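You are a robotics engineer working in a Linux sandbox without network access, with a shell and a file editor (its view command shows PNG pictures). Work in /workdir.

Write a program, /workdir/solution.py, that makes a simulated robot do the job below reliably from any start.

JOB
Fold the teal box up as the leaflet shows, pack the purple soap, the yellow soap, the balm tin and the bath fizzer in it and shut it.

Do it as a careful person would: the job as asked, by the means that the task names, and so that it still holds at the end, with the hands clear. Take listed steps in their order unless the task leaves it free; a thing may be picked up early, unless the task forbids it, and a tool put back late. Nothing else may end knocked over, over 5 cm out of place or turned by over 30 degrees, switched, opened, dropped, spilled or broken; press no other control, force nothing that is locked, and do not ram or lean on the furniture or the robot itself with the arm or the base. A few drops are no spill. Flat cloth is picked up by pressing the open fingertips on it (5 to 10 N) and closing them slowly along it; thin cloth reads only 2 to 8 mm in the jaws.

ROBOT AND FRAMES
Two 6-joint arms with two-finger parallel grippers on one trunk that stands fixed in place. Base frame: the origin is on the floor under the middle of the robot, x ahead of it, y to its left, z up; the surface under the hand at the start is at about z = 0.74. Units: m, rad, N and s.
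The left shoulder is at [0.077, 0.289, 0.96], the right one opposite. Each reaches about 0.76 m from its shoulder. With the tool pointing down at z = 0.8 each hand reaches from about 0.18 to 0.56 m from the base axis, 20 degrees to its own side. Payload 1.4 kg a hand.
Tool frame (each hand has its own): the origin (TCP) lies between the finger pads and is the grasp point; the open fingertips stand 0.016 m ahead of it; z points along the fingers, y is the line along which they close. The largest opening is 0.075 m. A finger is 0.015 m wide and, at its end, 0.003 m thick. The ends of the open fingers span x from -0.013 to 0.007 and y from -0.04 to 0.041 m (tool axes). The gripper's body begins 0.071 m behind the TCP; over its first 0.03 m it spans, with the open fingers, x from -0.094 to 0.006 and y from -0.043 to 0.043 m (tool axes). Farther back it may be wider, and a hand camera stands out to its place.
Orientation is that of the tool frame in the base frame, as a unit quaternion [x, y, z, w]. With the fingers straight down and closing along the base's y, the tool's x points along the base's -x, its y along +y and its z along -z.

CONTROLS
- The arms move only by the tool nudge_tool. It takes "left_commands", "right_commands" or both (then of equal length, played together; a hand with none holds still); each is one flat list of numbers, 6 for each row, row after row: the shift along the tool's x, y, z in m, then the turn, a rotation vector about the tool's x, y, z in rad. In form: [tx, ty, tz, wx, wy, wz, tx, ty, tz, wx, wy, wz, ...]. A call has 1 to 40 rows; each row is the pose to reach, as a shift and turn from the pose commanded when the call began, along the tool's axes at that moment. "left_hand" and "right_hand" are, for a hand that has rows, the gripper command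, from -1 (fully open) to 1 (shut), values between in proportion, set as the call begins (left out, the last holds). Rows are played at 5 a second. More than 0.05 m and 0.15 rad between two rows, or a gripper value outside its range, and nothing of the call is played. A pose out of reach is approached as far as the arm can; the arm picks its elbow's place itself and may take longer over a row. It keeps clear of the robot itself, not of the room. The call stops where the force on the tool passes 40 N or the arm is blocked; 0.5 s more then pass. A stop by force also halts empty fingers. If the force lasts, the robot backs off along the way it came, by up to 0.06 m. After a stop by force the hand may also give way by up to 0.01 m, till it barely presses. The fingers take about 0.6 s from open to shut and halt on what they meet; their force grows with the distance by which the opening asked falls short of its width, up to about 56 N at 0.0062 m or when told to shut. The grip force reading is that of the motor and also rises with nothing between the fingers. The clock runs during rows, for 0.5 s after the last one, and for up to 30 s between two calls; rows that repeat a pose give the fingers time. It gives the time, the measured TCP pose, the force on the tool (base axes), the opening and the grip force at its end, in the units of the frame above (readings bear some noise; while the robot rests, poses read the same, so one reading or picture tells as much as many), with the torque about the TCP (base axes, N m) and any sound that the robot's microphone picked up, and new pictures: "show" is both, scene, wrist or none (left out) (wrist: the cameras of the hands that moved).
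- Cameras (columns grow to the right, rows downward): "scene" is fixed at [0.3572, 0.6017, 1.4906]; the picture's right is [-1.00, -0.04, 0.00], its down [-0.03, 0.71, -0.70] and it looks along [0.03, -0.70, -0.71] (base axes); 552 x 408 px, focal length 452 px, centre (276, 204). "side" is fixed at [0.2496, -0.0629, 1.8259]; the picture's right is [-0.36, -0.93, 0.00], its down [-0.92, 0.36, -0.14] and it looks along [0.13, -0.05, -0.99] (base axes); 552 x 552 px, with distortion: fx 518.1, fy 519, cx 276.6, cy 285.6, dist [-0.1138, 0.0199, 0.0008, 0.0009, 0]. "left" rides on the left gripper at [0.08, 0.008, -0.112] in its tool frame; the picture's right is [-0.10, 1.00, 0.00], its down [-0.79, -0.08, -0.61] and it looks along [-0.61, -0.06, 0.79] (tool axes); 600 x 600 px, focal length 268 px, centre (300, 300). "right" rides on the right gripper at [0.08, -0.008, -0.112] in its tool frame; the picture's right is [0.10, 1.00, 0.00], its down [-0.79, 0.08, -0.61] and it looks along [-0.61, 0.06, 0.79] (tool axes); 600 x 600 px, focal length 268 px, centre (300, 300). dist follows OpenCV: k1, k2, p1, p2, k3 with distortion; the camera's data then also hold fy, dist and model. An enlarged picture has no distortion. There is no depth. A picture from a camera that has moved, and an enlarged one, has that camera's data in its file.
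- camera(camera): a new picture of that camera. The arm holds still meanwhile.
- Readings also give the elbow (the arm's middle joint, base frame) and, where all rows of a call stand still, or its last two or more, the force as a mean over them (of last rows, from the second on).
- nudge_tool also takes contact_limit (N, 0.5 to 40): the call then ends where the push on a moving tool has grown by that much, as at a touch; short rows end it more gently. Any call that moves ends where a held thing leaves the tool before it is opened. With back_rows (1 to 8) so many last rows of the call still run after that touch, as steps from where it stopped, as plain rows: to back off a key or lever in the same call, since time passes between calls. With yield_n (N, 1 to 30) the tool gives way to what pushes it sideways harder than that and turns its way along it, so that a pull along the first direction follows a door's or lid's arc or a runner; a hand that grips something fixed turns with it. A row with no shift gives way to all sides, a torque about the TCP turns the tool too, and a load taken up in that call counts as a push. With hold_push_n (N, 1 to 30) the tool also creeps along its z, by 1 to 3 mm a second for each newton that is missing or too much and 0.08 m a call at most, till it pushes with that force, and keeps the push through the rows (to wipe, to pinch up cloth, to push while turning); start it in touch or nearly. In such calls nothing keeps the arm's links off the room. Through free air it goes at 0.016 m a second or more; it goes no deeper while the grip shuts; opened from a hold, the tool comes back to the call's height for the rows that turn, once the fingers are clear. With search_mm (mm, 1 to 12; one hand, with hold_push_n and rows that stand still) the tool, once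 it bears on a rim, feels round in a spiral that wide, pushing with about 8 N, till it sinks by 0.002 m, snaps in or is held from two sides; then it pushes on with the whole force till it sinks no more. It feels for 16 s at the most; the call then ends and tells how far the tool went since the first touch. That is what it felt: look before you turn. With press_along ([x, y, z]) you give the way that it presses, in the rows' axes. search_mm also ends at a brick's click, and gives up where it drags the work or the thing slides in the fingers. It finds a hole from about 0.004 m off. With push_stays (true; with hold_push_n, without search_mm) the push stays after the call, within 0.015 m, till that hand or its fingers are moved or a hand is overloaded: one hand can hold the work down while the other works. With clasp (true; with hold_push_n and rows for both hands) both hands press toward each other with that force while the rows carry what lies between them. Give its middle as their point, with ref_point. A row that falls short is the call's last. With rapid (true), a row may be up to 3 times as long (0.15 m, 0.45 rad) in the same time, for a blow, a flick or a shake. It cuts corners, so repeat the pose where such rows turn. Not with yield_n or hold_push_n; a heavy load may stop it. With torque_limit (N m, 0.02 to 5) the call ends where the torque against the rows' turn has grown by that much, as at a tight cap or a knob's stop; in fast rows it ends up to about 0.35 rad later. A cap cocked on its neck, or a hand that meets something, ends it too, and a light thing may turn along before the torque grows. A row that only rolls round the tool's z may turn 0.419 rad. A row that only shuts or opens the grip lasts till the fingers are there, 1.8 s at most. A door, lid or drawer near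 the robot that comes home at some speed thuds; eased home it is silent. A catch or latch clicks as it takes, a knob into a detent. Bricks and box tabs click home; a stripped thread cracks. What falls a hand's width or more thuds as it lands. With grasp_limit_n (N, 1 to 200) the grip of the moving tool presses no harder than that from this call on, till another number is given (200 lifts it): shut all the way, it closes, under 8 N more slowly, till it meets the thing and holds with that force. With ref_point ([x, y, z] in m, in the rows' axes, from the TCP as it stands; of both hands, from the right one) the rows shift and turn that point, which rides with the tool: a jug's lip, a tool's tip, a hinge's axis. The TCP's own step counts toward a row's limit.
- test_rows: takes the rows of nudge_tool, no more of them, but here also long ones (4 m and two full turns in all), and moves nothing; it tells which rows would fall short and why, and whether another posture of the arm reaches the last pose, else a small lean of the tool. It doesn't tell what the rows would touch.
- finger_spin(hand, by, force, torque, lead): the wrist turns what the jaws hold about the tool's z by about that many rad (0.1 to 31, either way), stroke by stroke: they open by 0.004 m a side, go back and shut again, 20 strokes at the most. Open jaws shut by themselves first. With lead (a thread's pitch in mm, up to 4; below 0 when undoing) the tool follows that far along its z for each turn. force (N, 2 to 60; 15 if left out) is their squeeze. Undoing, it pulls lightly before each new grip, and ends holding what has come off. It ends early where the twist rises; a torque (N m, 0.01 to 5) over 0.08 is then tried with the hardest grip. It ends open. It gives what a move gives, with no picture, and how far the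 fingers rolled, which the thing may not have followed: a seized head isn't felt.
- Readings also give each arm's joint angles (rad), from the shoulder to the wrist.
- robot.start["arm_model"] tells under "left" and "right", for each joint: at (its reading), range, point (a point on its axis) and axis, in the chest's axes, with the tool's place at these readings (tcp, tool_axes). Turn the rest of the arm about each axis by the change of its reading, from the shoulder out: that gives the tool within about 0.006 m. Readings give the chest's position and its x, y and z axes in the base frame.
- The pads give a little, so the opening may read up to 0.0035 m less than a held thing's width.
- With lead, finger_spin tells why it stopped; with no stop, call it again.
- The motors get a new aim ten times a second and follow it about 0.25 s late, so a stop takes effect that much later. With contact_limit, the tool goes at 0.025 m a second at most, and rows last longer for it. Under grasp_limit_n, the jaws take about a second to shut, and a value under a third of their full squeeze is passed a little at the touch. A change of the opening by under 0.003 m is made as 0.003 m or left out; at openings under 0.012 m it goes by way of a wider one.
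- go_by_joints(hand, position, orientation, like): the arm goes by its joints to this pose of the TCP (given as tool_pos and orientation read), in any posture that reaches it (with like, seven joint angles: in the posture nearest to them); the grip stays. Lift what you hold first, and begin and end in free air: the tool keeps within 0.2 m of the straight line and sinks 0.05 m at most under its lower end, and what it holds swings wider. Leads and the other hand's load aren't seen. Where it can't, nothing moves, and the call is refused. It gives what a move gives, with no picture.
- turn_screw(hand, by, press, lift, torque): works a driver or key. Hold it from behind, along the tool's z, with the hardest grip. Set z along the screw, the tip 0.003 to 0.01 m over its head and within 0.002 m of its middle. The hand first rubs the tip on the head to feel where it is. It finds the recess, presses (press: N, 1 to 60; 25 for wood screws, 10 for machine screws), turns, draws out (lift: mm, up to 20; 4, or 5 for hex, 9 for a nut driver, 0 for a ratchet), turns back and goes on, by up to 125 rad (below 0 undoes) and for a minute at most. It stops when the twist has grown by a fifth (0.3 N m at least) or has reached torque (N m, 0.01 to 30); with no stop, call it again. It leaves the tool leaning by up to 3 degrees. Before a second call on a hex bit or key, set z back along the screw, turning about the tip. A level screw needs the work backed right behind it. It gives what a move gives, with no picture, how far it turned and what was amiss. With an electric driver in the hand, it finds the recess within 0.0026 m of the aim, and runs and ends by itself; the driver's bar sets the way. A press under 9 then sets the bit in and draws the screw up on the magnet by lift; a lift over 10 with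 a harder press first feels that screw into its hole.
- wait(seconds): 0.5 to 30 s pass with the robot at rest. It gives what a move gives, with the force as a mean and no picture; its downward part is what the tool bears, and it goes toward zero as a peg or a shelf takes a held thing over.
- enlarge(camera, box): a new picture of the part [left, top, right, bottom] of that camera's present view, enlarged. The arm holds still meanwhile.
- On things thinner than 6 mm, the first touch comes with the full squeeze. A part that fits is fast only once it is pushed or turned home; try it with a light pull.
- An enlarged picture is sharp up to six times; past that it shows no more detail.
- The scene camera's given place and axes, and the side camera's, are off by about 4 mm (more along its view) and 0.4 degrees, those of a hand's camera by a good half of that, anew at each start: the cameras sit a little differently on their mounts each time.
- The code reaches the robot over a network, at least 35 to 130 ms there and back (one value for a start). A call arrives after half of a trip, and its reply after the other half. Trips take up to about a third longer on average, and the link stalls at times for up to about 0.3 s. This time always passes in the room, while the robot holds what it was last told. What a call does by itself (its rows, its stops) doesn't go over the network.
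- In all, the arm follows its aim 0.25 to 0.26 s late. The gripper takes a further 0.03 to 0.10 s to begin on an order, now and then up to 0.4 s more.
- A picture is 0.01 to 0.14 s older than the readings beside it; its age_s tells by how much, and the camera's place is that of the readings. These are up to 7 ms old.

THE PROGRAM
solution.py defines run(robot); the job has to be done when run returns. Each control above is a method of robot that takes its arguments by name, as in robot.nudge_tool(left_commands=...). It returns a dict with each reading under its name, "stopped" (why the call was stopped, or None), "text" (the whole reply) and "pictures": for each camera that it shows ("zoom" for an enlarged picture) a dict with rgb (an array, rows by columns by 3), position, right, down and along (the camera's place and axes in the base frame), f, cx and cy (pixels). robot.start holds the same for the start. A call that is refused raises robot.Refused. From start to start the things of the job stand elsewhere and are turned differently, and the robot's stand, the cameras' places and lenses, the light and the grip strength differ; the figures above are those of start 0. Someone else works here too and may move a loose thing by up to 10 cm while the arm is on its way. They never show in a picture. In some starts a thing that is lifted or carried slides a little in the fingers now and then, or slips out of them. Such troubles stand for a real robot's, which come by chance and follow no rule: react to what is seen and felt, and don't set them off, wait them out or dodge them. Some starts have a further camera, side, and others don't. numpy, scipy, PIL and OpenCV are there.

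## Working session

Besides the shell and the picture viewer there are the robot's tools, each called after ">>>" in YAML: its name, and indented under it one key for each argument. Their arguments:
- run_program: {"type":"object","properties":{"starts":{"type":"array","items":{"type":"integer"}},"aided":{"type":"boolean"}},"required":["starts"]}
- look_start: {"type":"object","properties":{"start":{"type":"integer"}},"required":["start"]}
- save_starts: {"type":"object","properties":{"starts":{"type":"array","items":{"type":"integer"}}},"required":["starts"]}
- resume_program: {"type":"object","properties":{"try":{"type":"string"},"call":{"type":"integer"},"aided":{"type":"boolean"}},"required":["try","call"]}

Start 0 reads:
t: 0.0
left_tool_pos: [0.3135, 0.11, 0.9532]
left_orientation: [0.003, 1.0, -0.006, 0.0]
left_ft_force: [-0.6, 0.5, -0.5]
left_moment: [0.0, 0.01, 0.01]
left_grip_width: 0.075
left_finger_force: 0.0
left_joint angles: [0.564, 0.307, 0.0, 1.576, 1.253, 1.562, 0.559]
left_elbow: [0.1438, 0.2471, 1.2122]
right_tool_pos: [0.3037, -0.1362, 1.0039]
right_orientation: [-0.002, 1.0, 0.005, 0.001]
right_ft_force: [-0.1, 0.2, 0.3]
right_moment: [0.01, 0.01, 0.02]
right_grip_width: 0.075
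right_finger_force: 0.0
right_joint angles: [0.515, 0.225, 0.0, 1.478, 1.433, 1.564, 0.51]
right_elbow: [0.1292, -0.261, 1.2171]
chest position: [0.0, -0.0001, 0.96]
chest axes: [[1.0, 0.0, 0.0], [0.0, 1.0, 0.0], [0.0, 0.0, 1.0]]
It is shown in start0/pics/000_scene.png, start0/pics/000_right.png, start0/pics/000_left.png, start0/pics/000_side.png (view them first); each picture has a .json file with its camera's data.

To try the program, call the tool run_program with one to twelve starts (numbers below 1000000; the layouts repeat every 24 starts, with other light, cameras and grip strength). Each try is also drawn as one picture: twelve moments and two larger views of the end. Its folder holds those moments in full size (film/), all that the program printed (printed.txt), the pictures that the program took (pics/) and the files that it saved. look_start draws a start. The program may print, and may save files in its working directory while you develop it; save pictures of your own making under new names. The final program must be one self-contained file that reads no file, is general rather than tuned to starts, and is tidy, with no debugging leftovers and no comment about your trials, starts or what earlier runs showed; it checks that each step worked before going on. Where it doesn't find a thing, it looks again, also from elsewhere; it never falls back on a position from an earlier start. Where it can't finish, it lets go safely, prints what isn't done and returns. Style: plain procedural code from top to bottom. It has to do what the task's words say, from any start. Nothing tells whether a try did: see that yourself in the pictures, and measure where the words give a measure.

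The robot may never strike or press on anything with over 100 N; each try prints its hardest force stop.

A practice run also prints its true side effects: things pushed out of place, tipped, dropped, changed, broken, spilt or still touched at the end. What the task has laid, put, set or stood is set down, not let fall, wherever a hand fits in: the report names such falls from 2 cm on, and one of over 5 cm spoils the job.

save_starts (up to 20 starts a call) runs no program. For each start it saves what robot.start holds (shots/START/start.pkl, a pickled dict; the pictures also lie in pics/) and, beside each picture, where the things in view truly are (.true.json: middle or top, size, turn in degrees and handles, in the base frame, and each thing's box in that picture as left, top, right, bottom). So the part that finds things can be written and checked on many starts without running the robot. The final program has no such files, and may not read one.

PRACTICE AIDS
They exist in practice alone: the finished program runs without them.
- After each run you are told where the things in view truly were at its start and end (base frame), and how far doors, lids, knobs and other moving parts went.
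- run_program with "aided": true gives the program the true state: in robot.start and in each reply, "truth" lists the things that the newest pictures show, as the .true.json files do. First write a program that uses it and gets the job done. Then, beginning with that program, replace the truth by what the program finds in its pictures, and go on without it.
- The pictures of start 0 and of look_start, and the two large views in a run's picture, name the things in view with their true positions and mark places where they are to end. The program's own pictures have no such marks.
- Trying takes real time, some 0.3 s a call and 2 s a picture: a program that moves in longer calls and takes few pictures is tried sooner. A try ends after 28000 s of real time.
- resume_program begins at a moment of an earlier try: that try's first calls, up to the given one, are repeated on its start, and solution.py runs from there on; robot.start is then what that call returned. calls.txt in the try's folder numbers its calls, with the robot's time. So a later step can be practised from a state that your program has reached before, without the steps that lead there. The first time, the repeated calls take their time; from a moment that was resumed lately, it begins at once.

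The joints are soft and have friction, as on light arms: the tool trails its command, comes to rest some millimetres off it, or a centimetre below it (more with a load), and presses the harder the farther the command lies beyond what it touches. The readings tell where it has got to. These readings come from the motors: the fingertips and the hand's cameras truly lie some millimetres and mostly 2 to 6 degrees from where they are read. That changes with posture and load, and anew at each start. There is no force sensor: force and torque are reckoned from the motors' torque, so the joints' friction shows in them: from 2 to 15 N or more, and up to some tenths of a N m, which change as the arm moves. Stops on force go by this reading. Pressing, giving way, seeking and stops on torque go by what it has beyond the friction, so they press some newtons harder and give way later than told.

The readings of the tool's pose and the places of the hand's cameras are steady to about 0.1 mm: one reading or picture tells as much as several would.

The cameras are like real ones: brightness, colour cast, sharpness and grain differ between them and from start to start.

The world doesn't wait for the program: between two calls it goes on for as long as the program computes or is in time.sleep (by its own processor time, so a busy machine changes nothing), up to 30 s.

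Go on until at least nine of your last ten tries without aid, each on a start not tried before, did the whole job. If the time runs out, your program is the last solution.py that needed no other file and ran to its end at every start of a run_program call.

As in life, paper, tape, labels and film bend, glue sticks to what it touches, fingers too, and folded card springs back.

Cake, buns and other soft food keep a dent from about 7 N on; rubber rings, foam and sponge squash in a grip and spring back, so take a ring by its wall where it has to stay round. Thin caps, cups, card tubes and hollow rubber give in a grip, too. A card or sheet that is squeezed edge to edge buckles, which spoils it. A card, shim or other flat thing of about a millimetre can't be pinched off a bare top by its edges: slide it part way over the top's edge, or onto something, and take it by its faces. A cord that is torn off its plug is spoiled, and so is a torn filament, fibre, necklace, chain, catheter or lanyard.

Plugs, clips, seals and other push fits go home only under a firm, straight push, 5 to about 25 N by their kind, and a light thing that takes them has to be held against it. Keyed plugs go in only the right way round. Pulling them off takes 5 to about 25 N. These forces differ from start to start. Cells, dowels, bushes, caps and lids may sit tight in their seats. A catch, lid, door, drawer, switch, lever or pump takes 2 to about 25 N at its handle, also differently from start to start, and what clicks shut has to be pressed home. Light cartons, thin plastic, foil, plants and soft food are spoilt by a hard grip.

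```bash
cd /workdir; ls -laR . | head -50; for f in start0/pics/*.json; do echo $f; cat $f; echo; done; nproc; free -g; python3 -V; pip list 2>/dev/null
```

```text
.:
total 16
drwxr-xr-x  4 agent agent 4096 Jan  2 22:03 .
drwxr-xr-x 22 root  root  4096 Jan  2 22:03 ..
drwxr-xr-x  2 agent agent 4096 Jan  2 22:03 pics
drwxr-xr-x  3 agent agent 4096 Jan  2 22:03 start0

./pics:
total 8
drwxr-xr-x 2 agent agent 4096 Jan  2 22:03 .
drwxr-xr-x 4 agent agent 4096 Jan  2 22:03 ..

./start0:
total 12
drwxr-xr-x 3 agent agent 4096 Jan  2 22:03 .
drwxr-xr-x 4 agent agent 4096 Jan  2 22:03 ..
drwxr-xr-x 2 agent agent 4096 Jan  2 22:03 pics

./start0/pics:
total 1856
drwxr-xr-x 2 agent agent   4096 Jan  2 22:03 .
drwxr-xr-x 3 agent agent   4096 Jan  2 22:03 ..
-rw-r--r-- 1 agent agent    200 Jan  1  1970 000_left.json
-rw-r--r-- 1 agent agent 506775 Jan  1  1970 000_left.png
-rw-r--r-- 1 agent agent    199 Jan  1  1970 000_right.json
-rw-r--r-- 1 agent agent 558480 Jan  1  1970 000_right.png
-rw-r--r-- 1 agent agent    199 Jan  1  1970 000_scene.json
-rw-r--r-- 1 agent agent 334690 Jan  1  1970 000_scene.png
-rw-r--r-- 1 agent agent    277 Jan  1  1970 000_side.json
-rw-r--r-- 1 agent agent 469743 Jan  1  1970 000_side.png
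start0/pics/000_left.json
{"position": [0.2344, 0.1184, 1.0658], "right": [0.1048, 0.9945, -0.0114], "down": [0.7858, -0.0757, 0.6139], "along": [0.6096, -0.0733, -0.7894], "f": 268.4, "cx": 300.0, "cy": 300.0, "age_s": 0.021}
start0/pics/000_right.json
{"position": [0.2234, -0.1454, 1.1155], "right": [-0.1008, 0.9949, 0.0083], "down": [0.7856, 0.0744, 0.6141], "along": [0.6104, 0.0684, -0.7892], "f": 268.4, "cx": 300.0, "cy": 300.0, "age_s": 0.028}
start0/pics/000_scene.json
{"position": [0.3572, 0.6017, 1.4906], "right": [-0.9991, -0.0415, 0.0], "down": [-0.0295, 0.7115, -0.7021], "along": [0.0291, -0.7015, -0.7121], "f": 452.3, "cx": 276.0, "cy": 204.0, "age_s": 0.045}
start0/pics/000_side.json
{"position": [0.2496, -0.0629, 1.8259], "right": [-0.3614, -0.9324, 0.0], "down": [-0.9235, 0.358, -0.1378], "along": [0.1285, -0.0498, -0.9905], "f": 518.1, "cx": 276.6, "cy": 285.6, "fy": 519.0, "dist": [-0.1138, 0.0199, 0.0008, 0.0009, 0], "model": "radial", "age_s": 0.025}
2
               total        used        free      shared  buff/cache   available
Mem:               3           0           3           0           0           3
Swap:              0           0           0
Python 3.13.15
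```

View /workdir/start0/pics/000_scene.png

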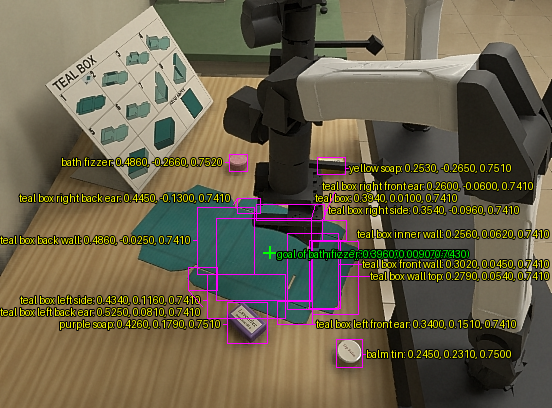

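View /workdir/start0/pics/000_side.png

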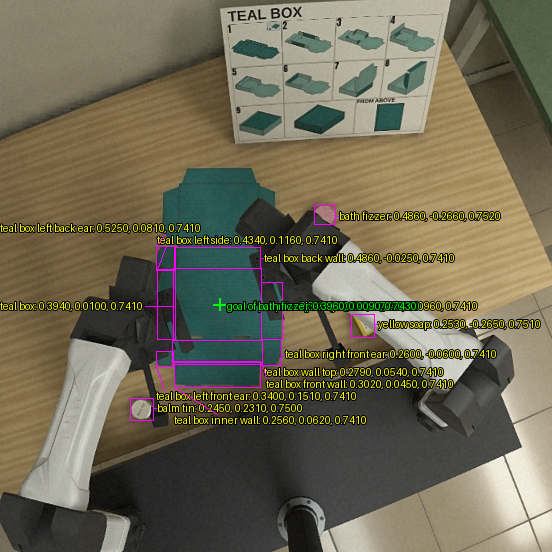

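View /workdir/start0/pics/000_left.png

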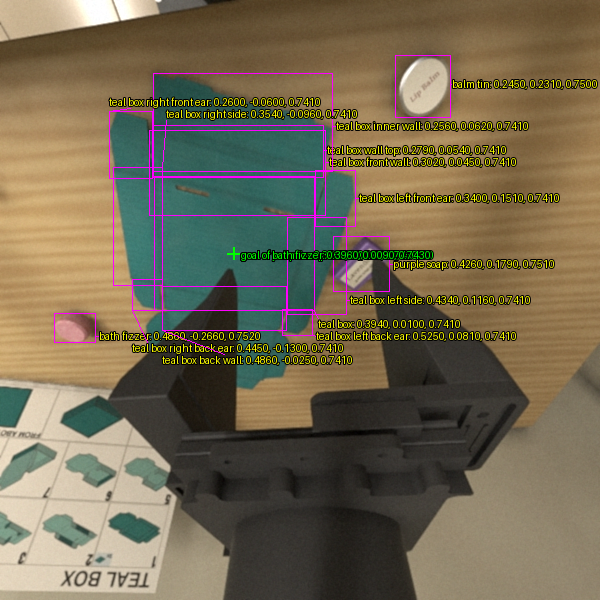

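View /workdir/start0/pics/000_right.png

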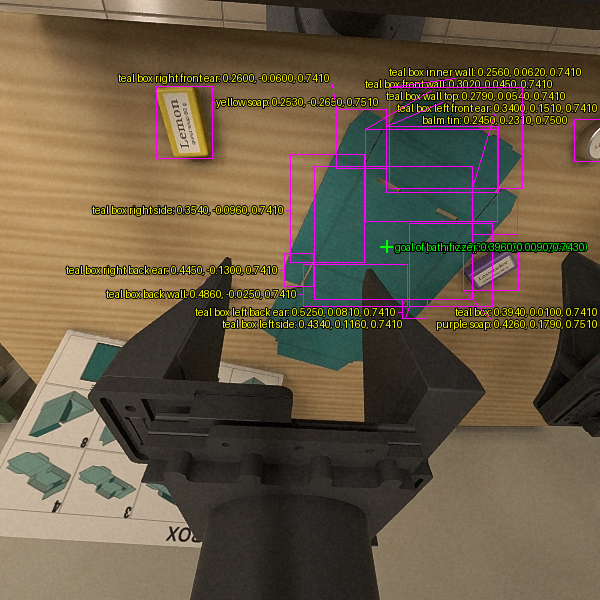

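>>> save_starts:
  starts: [0,1,2,3,4,5,6,7,8,9,10,11]

```text
shots/0: start.pkl, pics/000_scene.true.json, pics/000_right.true.json, pics/000_left.true.json, pics/000_side.true.json
shots/1: start.pkl, pics/000_scene.true.json, pics/000_right.true.json, pics/000_left.true.json, pics/000_side.true.json
shots/2: start.pkl, pics/000_scene.true.json, pics/000_right.true.json, pics/000_left.true.json, pics/000_side.true.json
shots/3: start.pkl, pics/000_scene.true.json, pics/000_right.true.json, pics/000_left.true.json, pics/000_side.true.json
shots/4: start.pkl, pics/000_scene.true.json, pics/000_right.true.json, pics/000_left.true.json, pics/000_side.true.json
shots/5: start.pkl, pics/000_scene.true.json, pics/000_right.true.json, pics/000_left.true.json, pics/000_side.true.json
shots/6: start.pkl, pics/000_scene.true.json, pics/000_right.true.json, pics/000_left.true.json, pics/000_side.true.json
shots/7: start.pkl, pics/000_scene.true.json, pics/000_right.true.json, pics/000_left.true.json, pics/000_side.true.json
shots/8: start.pkl, pics/000_scene.true.json, pics/000_right.true.json, pics/000_left.true.json, pics/000_side.true.json
shots/9: start.pkl, pics/000_scene.true.json, pics/000_right.true.json, pics/000_left.true.json, pics/000_side.true.json
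shots/10: start.pkl, pics/000_scene.true.json, pics/000_right.true.json, pics/000_left.true.json, pics/000_side.true.json
shots/11: start.pkl, pics/000_scene.true.json, pics/000_right.true.json, pics/000_left.true.json, pics/000_side.true.json
```

```bash
cd /workdir; cat > solution.py <<'E'
import numpy as np
from PIL import Image
def run(robot):
    s=robot.start
    print({k:v for k,v in s.items() if k not in('pictures',)})
    r=robot.enlarge(camera="side",box=[215,0,440,150])
    print(r['text'])
    for b in ([220,20,330,95],[320,10,430,85],[225,65,335,140],[320,60,430,135]):
        r=robot.enlarge(camera="side",box=b)
    r=robot.enlarge(camera="scene",box=[35,0,225,195])
    print({k:v for k,v in r['pictures']['zoom'].items() if k!='rgb'}, r['pictures']['zoom']['rgb'].shape)
E
```

```text
(no output)
```

>>> run_program:
  starts: [0]
  aided: true

```text
start 0: the program ran to its end; ended at 1 s after 6 calls; force stops 0; side effects: none; picture: runs/002_start0/film.png
truly, at the start (base frame, m): teal box middle [0.394, 0.01, 0.741], turned -111.0 degrees; purple soap middle [0.426, 0.179, 0.751], turned 137.0 degrees; teal box inside top [0.396, 0.009, 0.743], turned -111.0 degrees; yellow soap middle [0.253, -0.265, 0.751], turned -175.0 degrees; balm tin middle [0.245, 0.231, 0.75], turned 130.0 degrees; bath fizzer middle [0.486, -0.266, 0.752], turned 159.0 degrees; teal box left front ear middle [0.34, 0.151, 0.741], turned to -0.0 degrees (shut 90.0, open 0.0); teal box wall top middle [0.279, 0.054, 0.741], turned to -0.0 degrees (shut 90.0, open 0.0); teal box front wall middle [0.302, 0.045, 0.741], turned to -0.0 degrees (shut 90.0, open 0.0); teal box inner wall middle [0.256, 0.062, 0.741], turned to 0.0 degrees (shut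 90.0, open 0.0); teal box left side middle [0.434, 0.116, 0.741], turned to 0.0 degrees (shut 90.0, open 0.0); teal box right side middle [0.354, -0.096, 0.741], turned to 0.0 degrees (shut 90.0, open 0.0); teal box right front ear middle [0.26, -0.06, 0.741], turned to -0.0 degrees (shut 90.0, open 0.0); teal box right back ear middle [0.445, -0.13, 0.741], turned to 0.0 degrees (shut 90.0, open 0.0); teal box left back ear middle [0.525, 0.081, 0.741], turned to 0.0 degrees (shut 90.0, open 0.0); teal box back wall middle [0.486, -0.025, 0.741], turned to -0.0 degrees (shut 90.0, open 0.0)
truly, at the end (base frame, m): teal box middle [0.394, 0.01, 0.741], turned -111.0 degrees; purple soap middle [0.426, 0.179, 0.751], turned 137.0 degrees; teal box inside top [0.396, 0.009, 0.743], turned -111.0 degrees; yellow soap middle [0.253, -0.265, 0.751], turned -175.0 degrees; balm tin middle [0.245, 0.231, 0.75], turned 130.0 degrees; bath fizzer middle [0.486, -0.266, 0.752], turned 159.0 degrees; teal box left front ear middle [0.34, 0.151, 0.741], turned to -0.0 degrees (shut 90.0, open 0.0); teal box wall top middle [0.279, 0.054, 0.741], turned to -0.0 degrees (shut 90.0, open 0.0); teal box front wall middle [0.302, 0.045, 0.741], turned to -0.0 degrees (shut 90.0, open 0.0); teal box inner wall middle [0.256, 0.062, 0.741], turned to 0.0 degrees (shut 90.0, open 0.0); teal box left side middle [0.434, 0.116, 0.741], turned to 0.0 degrees (shut 90.0, open 0.0); teal box right side middle [0.354, -0.096, 0.741], turned to 0.0 degrees (shut 90.0, open 0.0); teal box right front ear middle [0.26, -0.06, 0.741], turned to -0.0 degrees (shut 90.0, open 0.0); teal box right back ear middle [0.445, -0.13, 0.741], turned to 0.0 degrees (shut 90.0, open 0.0); teal box left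 back ear middle [0.525, 0.081, 0.741], turned to 0.0 degrees (shut 90.0, open 0.0); teal box back wall middle [0.486, -0.025, 0.741], turned to -0.0 degrees (shut 90.0, open 0.0)
truly, parts that move: teal box left front ear turns from 90 (shut) to 0 (open) degrees: -0 at the start, -0 to -0 on the way, -0 at the end; teal box wall top turns from 90 (shut) to 0 (open) degrees: -0 at the start, -0 to -0 on the way, -0 at the end; teal box front wall turns from 90 (shut) to 0 (open) degrees: -0 at the start, -0 to -0 on the way, -0 at the end; teal box inner wall turns from 90 (shut) to 0 (open) degrees: 0 at the start, 0 to 0 on the way, 0 at the end; teal box left side turns from 90 (shut) to 0 (open) degrees: 0 at the start, 0 to 0 on the way, 0 at the end; teal box right side turns from 90 (shut) to 0 (open) degrees: 0 at the start, 0 to 0 on the way, 0 at the end; teal box right front ear turns from 90 (shut) to 0 (open) degrees: -0 at the start, -0 to -0 on the way, -0 at the end; teal box right back ear turns from 90 (shut) to 0 (open) degrees: 0 at the start, 0 to 0 on the way, 0 at the end
 'shut_open': [90.0, 0.0]}, {'name': 'teal box right back ear', 'centre': [0.445, -0.13, 0.741], 'handles': [[0.463, -0.133, 0.741]], 'moves': 'turns', 'axis': [-0.36, -0.93, 0.0], 'pivot': [0.422, -0.123, 0.741], 'now': 0.0, 'shut_open': [90.0, 0.0]}, {'name': 'teal box left back ear', 'centre': [0.525, 0.081, 0.741], 'handles': [[0.539, 0.066, 0.741]], 'moves': 'turns', 'axis': [-0.36, -0.93, 0.0], 'pivot': [0.503, 0.09, 0.741], 'now': 0.0, 'shut_open': [90.0, 0.0]}, {'name': 'teal box back wall', 'centre': [0.486, -0.025, 0.741], 'moves': 'turns', 'axis': [-0.36, -0.93, 0.0], 'pivot': [0.466, -0.017, 0.741], 'now': -0.0, 'shut_open': [90.0, 0.0]}], 'arm_model': {'left': {'at':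 [0.56392, 0.30718, 0.0, 1.57516, 1.25227, 1.56137, 0.55781], 'range': [[-2.58309, 3.01942], [-1.53589, 2.05949], [0.0, 0.0], [0.03491, 3.05433], [-1.53589, 1.53589], [0.03491, 3.10669], [-2.05949, 2.05949]], 'point': [[0.06, 0.3, -0.0409], [0.0769, 0.2893, 0.0], [0.0769, 0.2893, 0.0], [0.1444, 0.2466, 0.2516], [0.357, 0.1121, 0.2336], [0.3908, 0.0908, 0.1599], [0.3575, 0.1115, 0.1243]], 'axis': [[0.0, 0.0, -1.0], [0.5345, 0.8452, 0.0], [0.0, 0.0, 0.0], [0.5345, 0.8452, 0.0], [0.5345, 0.8452, 0.0], [0.8451, -0.5345, 0.0068], [-0.0007, 0.0117, 0.9999]], 'slides': [False, False, False, False, False, False, False], 'tcp': [0.3136, 0.1102, -0.0067], 'tool_axes': [[-1.0, 0.0061, -0.0008], [0.0061, 0.9999, -0.0117], [0.0007, -0.0117, -0.9999]]}, 'right': {'at': [0.51487, 0.22462, 0.0, 1.47882, 1.43222, 1.56399, 0.51033], 'range': [[-2.58309, 3.01942], [-1.53589, 2.05949], [0.0, 0.0], [0.03491, 3.05433], [-1.53589, 1.53589], [0.03491, 3.10669], [-2.05949, 2.05949]], 'point': [[0.06, -0.3, -0.0409], [0.0774, -0.2901, 0.0], [0.0774, -0.2901, 0.0], [0.1286, -0.2612, 0.2574], [0.3469, -0.1377, 0.2844], [0.3816, -0.1181, 0.2107], [0.3473, -0.1372, 0.1751]], 'axis': [[0.0, 0.0, 1.0], [-0.4924, 0.8704, 0.0], [0.0, 0.0, 0.0], [-0.4924, 0.8704, 0.0], [-0.4924, 0.8704, 0.0], [-0.8704, -0.4924, -0.0059], [0.0018, 0.0088, -1.0]], 'slides': [False, False, False, False, False, False, False], 'tcp': [0.3036, -0.1362, 0.0441], 'tool_axes': [[-1.0, -0.0044, -0.0019], [-0.0044, 1.0, 0.0088], [0.0018, 0.0088, -1.0]]}}}
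2.34 times; it has an f, cx and cy of its own
{'position': array([0.3572, 0.6017, 1.4906]), 'right': array([-0.9991, -0.0415,  0.    ]), 'down': array([-0.0295,  0.7115, -0.7021]), 'along': array([ 0.0291, -0.7015, -0.7121]), 'f': 946.3, 'cx': 577.5, 'cy': 426.8, 'age_s': 0.05} (408, 552, 3)
```

```bash
cd /workdir; ls -R runs | head -50; cat runs/002_start0/calls.txt; head -c 9000 runs/002_start0/printed.txt; echo; cat shots/0/pics/000_side.true.json; python3 -c "
import numpy,scipy,cv2,PIL;print(numpy.__version__,scipy.__version__,cv2.__version__,PIL.__version__)
import importlib
for m in ['mujoco','matplotlib','skimage','torch','sklearn','numba']:
    try: importlib.import_module(m); print(m,'ok')
    except Exception as e: print(m,'no')
"; which gcc g++ cc
```

```text
runs:
002_start0

runs/002_start0:
calls.txt
film
film.png
pics
printed.txt
solution.py

runs/002_start0/film:
00_0s.png
01_0s.png
02_0s.png
03_0s.png
04_0s.png
05_0s.png
06_1s.png
07_1s.png
08_1s.png
09_1s.png
10_1s.png
11_1s.png

runs/002_start0/pics:
000_left.json
000_left.png
000_right.json
000_right.png
000_scene.json
000_scene.png
000_side.json
000_side.png
001_zoom.json
001_zoom.png
002_zoom.json
002_zoom.png
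003_zoom.json
003_zoom.png
004_zoom.json
004_zoom.png
005_zoom.json
005_zoom.png
006_zoom.json
006_zoom.png
1 0.1 s enlarge
2 0.2 s enlarge
3 0.2 s enlarge
4 0.3 s enlarge
5 0.4 s enlarge
6 0.5 s enlarge
{'stopped': None, 'text': 't: 0.0\nleft_tool_pos: [0.3135, 0.11, 0.9532]\nleft_orientation: [0.003, 1.0, -0.006, 0.0]\nleft_ft_force: [-0.6, 0.5, -0.5]\nleft_moment: [0.0, 0.01, 0.01]\nleft_grip_width: 0.075\nleft_finger_force: 0.0\nleft_joint angles: [0.564, 0.307, 0.0, 1.576, 1.253, 1.562, 0.559]\nleft_elbow: [0.1438, 0.2471, 1.2122]\nright_tool_pos: [0.3037, -0.1362, 1.0039]\nright_orientation: [-0.002, 1.0, 0.005, 0.001]\nright_ft_force: [-0.1, 0.2, 0.3]\nright_moment: [0.01, 0.01, 0.02]\nright_grip_width: 0.075\nright_finger_force: 0.0\nright_joint angles: [0.515, 0.225, 0.0, 1.478, 1.433, 1.564, 0.51]\nright_elbow: [0.1292, -0.261, 1.2171]\nchest position: [0.0, -0.0001, 0.96]\nchest axes: [[1.0, 0.0, 0.0], [0.0, 1.0, 0.0], [0.0, 0.0, 1.0]]', 't': 0.0, 'left_tool_pos': [0.3135, 0.11, 0.9532], 'left_orientation': [0.003, 1.0, -0.006, 0.0], 'left_ft_force': [-0.6, 0.5, -0.5], 'left_moment': [0.0, 0.01, 0.01], 'left_grip_width': 0.075, 'left_finger_force': 0.0, 'left_joint angles': [0.564, 0.307, 0.0, 1.576, 1.253, 1.562, 0.559], 'left_elbow': [0.1438, 0.2471, 1.2122], 'right_tool_pos': [0.3037, -0.1362, 1.0039], 'right_orientation': [-0.002, 1.0, 0.005, 0.001], 'right_ft_force': [-0.1, 0.2, 0.3], 'right_moment': [0.01, 0.01, 0.02], 'right_grip_width': 0.075, 'right_finger_force': 0.0, 'right_joint angles': [0.515, 0.225, 0.0, 1.478, 1.433, 1.564, 0.51], 'right_elbow': [0.1292, -0.261, 1.2171], 'chest position': [0.0, -0.0001, 0.96], 'chest axes': [[1.0, 0.0, 0.0], [0.0, 1.0, 0.0], [0.0, 0.0, 1.0]], 'truth': [{'name': 'teal box', 'centre': [0.394, 0.01, 0.741], 'size':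 [0.183, 0.153, 0.003], 'yaw': -111.0, 'tilt': 0, 'foot_top_z': [0.74, 0.743]}, {'name': 'purple soap', 'centre': [0.426, 0.179, 0.751], 'size': [0.066, 0.042, 0.022], 'yaw': 137.0, 'tilt': 0, 'foot_top_z': [0.74, 0.762]}, {'name': 'teal box inside', 'top': [0.396, 0.009, 0.743], 'size': [0.156, 0.116], 'yaw': -111.0}, {'name': 'yellow soap', 'centre': [0.253, -0.265, 0.751], 'size': [0.066, 0.042, 0.022], 'yaw': -175.0, 'tilt': 0, 'foot_top_z': [0.74, 0.762]}, {'name': 'balm tin', 'centre': [0.245, 0.231, 0.75], 'size': [0.043, 0.043, 0.02], 'yaw': 130.0, 'tilt': 0, 'foot_top_z': [0.74, 0.76]}, {'name': 'bath fizzer', 'centre': [0.486, -0.266, 0.752], 'size': [0.046, 0.046, 0.024], 'yaw': 159.0, 'tilt': 0, 'foot_top_z': [0.74, 0.764]}, {'name': 'teal box left front ear', 'centre': [0.34, 0.151, 0.741], 'handles': [[0.318, 0.15, 0.741]], 'moves': 'turns', 'axis': [0.36, 0.93, 0.0], 'pivot': [0.366, 0.142, 0.741], 'now': -0.0, 'shut_open': [90.0, 0.0]}, {'name': 'teal box wall top', 'centre': [0.279, 0.054, 0.741], 'moves': 'turns', 'axis': [0.36, 0.93, 0.0], 'pivot': [0.282, 0.052, 0.741], 'now': -0.0, 'shut_open': [90.0, 0.0]}, {'name': 'teal box front wall', 'centre': [0.302, 0.045, 0.741], 'moves': 'turns', 'axis': [0.36, 0.93, 0.0], 'pivot': [0.322, 0.037, 0.741], 'now': -0.0, 'shut_open': [90.0, 0.0]}, {'name': 'teal box inner wall', 'centre': [0.256, 0.062, 0.741], 'handles': [[0.244, 0.067, 0.741]], 'moves': 'turns', 'axis': [0.36, 0.93, 0.0], 'pivot': [0.276, 0.055, 0.741], 'now': 0.0, 'shut_open': [90.0, 0.0]}, {'name': 'teal box left side', 'centre': [0.434, 0.116, 0.741], 'moves': 'turns', 'axis': [0.93, -0.36, 0.0], 'pivot': [0.427, 0.095, 0.741], 'now': 0.0, 'shut_open': [90.0, 0.0]}, {'name': 'teal box right side', 'centre': [0.354, -0.096, 0.741], 'moves':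 'turns', 'axis': [-0.93, 0.36, 0.0], 'pivot': [0.361, -0.076, 0.741], 'now': 0.0, 'shut_open': [90.0, 0.0]}, {'name': 'teal box right front ear', 'centre': [0.26, -0.06, 0.741], 'handles': [[0.242, -0.049, 0.741]], 'moves': 'turns', 'axis': [0.36, 0.93, 0.0], 'pivot': [0.285, -0.07, 0.741], 'now': -0.0, 'shut_open': [90.0, 0.0]}, {'name': 'teal box right back ear', 'centre': [0.445, -0.13, 0.741], 'handles': [[0.463, -0.133, 0.741]], 'moves': 'turns', 'axis': [-0.36, -0.93, 0.0], 'pivot': [0.422, -0.123, 0.741], 'now': 0.0, 'shut_open': [90.0, 0.0]}, {'name': 'teal box left back ear', 'centre': [0.525, 0.081, 0.741], 'handles': [[0.539, 0.066, 0.741]], 'moves': 'turns', 'axis': [-0.36, -0.93, 0.0], 'pivot': [0.503, 0.09, 0.741], 'now': 0.0, 'shut_open': [90.0, 0.0]}, {'name': 'teal box back wall', 'centre': [0.486, -0.025, 0.741], 'moves': 'turns', 'axis': [-0.36, -0.93, 0.0], 'pivot': [0.466, -0.017, 0.741], 'now': -0.0, 'shut_open': [90.0, 0.0]}], 'arm_model': {'left': {'at': [0.56392, 0.30718, 0.0, 1.57516, 1.25227, 1.56137, 0.55781], 'range': [[-2.58309, 3.01942], [-1.53589, 2.05949], [0.0, 0.0], [0.03491, 3.05433], [-1.53589, 1.53589], [0.03491, 3.10669], [-2.05949, 2.05949]], 'point': [[0.06, 0.3, -0.0409], [0.0769, 0.2893, 0.0], [0.0769, 0.2893, 0.0], [0.1444, 0.2466, 0.2516], [0.357, 0.1121, 0.2336], [0.3908, 0.0908, 0.1599], [0.3575, 0.1115, 0.1243]], 'axis': [[0.0, 0.0, -1.0], [0.5345, 0.8452, 0.0], [0.0, 0.0, 0.0], [0.5345, 0.8452, 0.0], [0.5345, 0.8452, 0.0], [0.8451, -0.5345, 0.0068], [-0.0007, 0.0117, 0.9999]], 'slides': [False, False, False, False, False, False, False], 'tcp': [0.3136, 0.1102, -0.0067], 'tool_axes': [[-1.0, 0.0061, -0.0008], [0.0061, 0.9999, -0.0117], [0.0007, -0.0117, -0.9999]]}, 'right': {'at': [0.51487, 0.22462, 0.0, 1.47882, 1.43222,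 1.56399, 0.51033], 'range': [[-2.58309, 3.01942], [-1.53589, 2.05949], [0.0, 0.0], [0.03491, 3.05433], [-1.53589, 1.53589], [0.03491, 3.10669], [-2.05949, 2.05949]], 'point': [[0.06, -0.3, -0.0409], [0.0774, -0.2901, 0.0], [0.0774, -0.2901, 0.0], [0.1286, -0.2612, 0.2574], [0.3469, -0.1377, 0.2844], [0.3816, -0.1181, 0.2107], [0.3473, -0.1372, 0.1751]], 'axis': [[0.0, 0.0, 1.0], [-0.4924, 0.8704, 0.0], [0.0, 0.0, 0.0], [-0.4924, 0.8704, 0.0], [-0.4924, 0.8704, 0.0], [-0.8704, -0.4924, -0.0059], [0.0018, 0.0088, -1.0]], 'slides': [False, False, False, False, False, False, False], 'tcp': [0.3036, -0.1362, 0.0441], 'tool_axes': [[-1.0, -0.0044, -0.0019], [-0.0044, 1.0, 0.0088], [0.0018, 0.0088, -1.0]]}}}
2.34 times; it has an f, cx and cy of its own
{'position': array([0.3572, 0.6017, 1.4906]), 'right': array([-0.9991, -0.0415,  0.    ]), 'down': array([-0.0295,  0.7115, -0.7021]), 'along': array([ 0.0291, -0.7015, -0.7121]), 'f': 946.3, 'cx': 577.5, 'cy': 426.8, 'age_s': 0.05} (408, 552, 3)

{"time_s": 0.0, "things": [{"name": "teal box", "centre": [0.394, 0.01, 0.741], "size": [0.183, 0.153, 0.003], "yaw": -111.0, "tilt": 0, "foot_top_z": [0.74, 0.743], "box": [173, 268, 261, 340]}, {"name": "purple soap", "centre": [0.426, 0.179, 0.751], "size": [0.066, 0.042, 0.022], "yaw": 137.0, "tilt": 0, "foot_top_z": [0.74, 0.762]}, {"name": "teal box inside", "top": [0.396, 0.009, 0.743], "size": [0.156, 0.116], "yaw": -111.0}, {"name": "yellow soap", "centre": [0.253, -0.265, 0.751], "size": [0.066, 0.042, 0.022], "yaw": -175.0, "tilt": 0, "foot_top_z": [0.74, 0.762], "box": [351, 314, 374, 337]}, {"name": "balm tin", "centre": [0.245, 0.231, 0.75], "size": [0.043, 0.043, 0.02], "yaw": 130.0, "tilt": 0, "foot_top_z": [0.74, 0.76], "box": [130, 398, 153, 420]}, {"name": "bath fizzer",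 "centre": [0.486, -0.266, 0.752], "size": [0.046, 0.046, 0.024], "yaw": 159.0, "tilt": 0, "foot_top_z": [0.74, 0.764], "box": [314, 205, 335, 224]}, {"name": "teal box left front ear", "centre": [0.34, 0.151, 0.741], "handles": [[0.318, 0.15, 0.741]], "moves": "turns", "axis": [0.36, 0.93, 0.0], "pivot": [0.366, 0.142, 0.741], "now": -0.0, "shut_open": [90.0, 0.0], "box": [156, 351, 173, 366]}, {"name": "teal box wall top", "centre": [0.279, 0.054, 0.741], "moves": "turns", "axis": [0.36, 0.93, 0.0], "pivot": [0.282, 0.052, 0.741], "now": -0.0, "shut_open": [90.0, 0.0], "box": [174, 361, 260, 364]}, {"name": "teal box front wall", "centre": [0.302, 0.045, 0.741], "moves": "turns", "axis": [0.36, 0.93, 0.0], "pivot": [0.322, 0.037, 0.741], "now": -0.0, "shut_open": [90.0, 0.0], "box": [172, 340, 262, 362]}, {"name": "teal box inner wall", "centre": [0.256, 0.062, 0.741], "handles": [[0.244, 0.067, 0.741]], "moves": "turns", "axis": [0.36, 0.93, 0.0], "pivot": [0.276, 0.055, 0.741], "now": 0.0, "shut_open": [90.0, 0.0], "box": [174, 364, 260, 387]}, {"name": "teal box left side", "centre": [0.434, 0.116, 0.741], "moves": "turns", "axis": [0.93, -0.36, 0.0], "pivot": [0.427, 0.095, 0.741], "now": 0.0, "shut_open": [90.0, 0.0], "box": [157, 269, 175, 339]}, {"name": "teal box right side", "centre": [0.354, -0.096, 0.741], "moves": "turns", "axis": [-0.93, 0.36, 0.0], "pivot": [0.361, -0.076, 0.741], "now": 0.0, "shut_open": [90.0, 0.0], "box": [261, 282, 282, 339]}, {"name": "teal box right front ear", "centre": [0.26, -0.06, 0.741], "handles": [[0.242, -0.049, 0.741]], "moves": "turns", "axis": [0.36, 0.93, 0.0], "pivot": [0.285, -0.07, 0.741], "now": -0.0, "shut_open": [90.0, 0.0], "box": [262, 339, 281, 365]}, {"name": "teal box right back ear", "centre": [0.445, -0.13,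 0.741], "handles": [[0.463, -0.133, 0.741]], "moves": "turns", "axis": [-0.36, -0.93, 0.0], "pivot": [0.422, -0.123, 0.741], "now": 0.0, "shut_open": [90.0, 0.0]}, {"name": "teal box left back ear", "centre": [0.525, 0.081, 0.741], "handles": [[0.539, 0.066, 0.741]], "moves": "turns", "axis": [-0.36, -0.93, 0.0], "pivot": [0.503, 0.09, 0.741], "now": 0.0, "shut_open": [90.0, 0.0], "box": [156, 246, 174, 270]}, {"name": "teal box back wall", "centre": [0.486, -0.025, 0.741], "moves": "turns", "axis": [-0.36, -0.93, 0.0], "pivot": [0.466, -0.017, 0.741], "now": -0.0, "shut_open": [90.0, 0.0], "box": [175, 247, 260, 268]}]}2.3.5 1.16.1 4.12.0 12.3.0
mujoco ok
matplotlib no
skimage no
torch no
sklearn no
numba nowhich: no gcc in (/usr/local/sbin:/usr/local/bin:/usr/sbin:/usr/bin:/sbin:/bin)
which: no g++ in (/usr/local/sbin:/usr/local/bin:/usr/sbin:/usr/bin:/sbin:/bin)
which: no cc in (/usr/local/sbin:/usr/local/bin:/usr/sbin:/usr/bin:/sbin:/bin)
```

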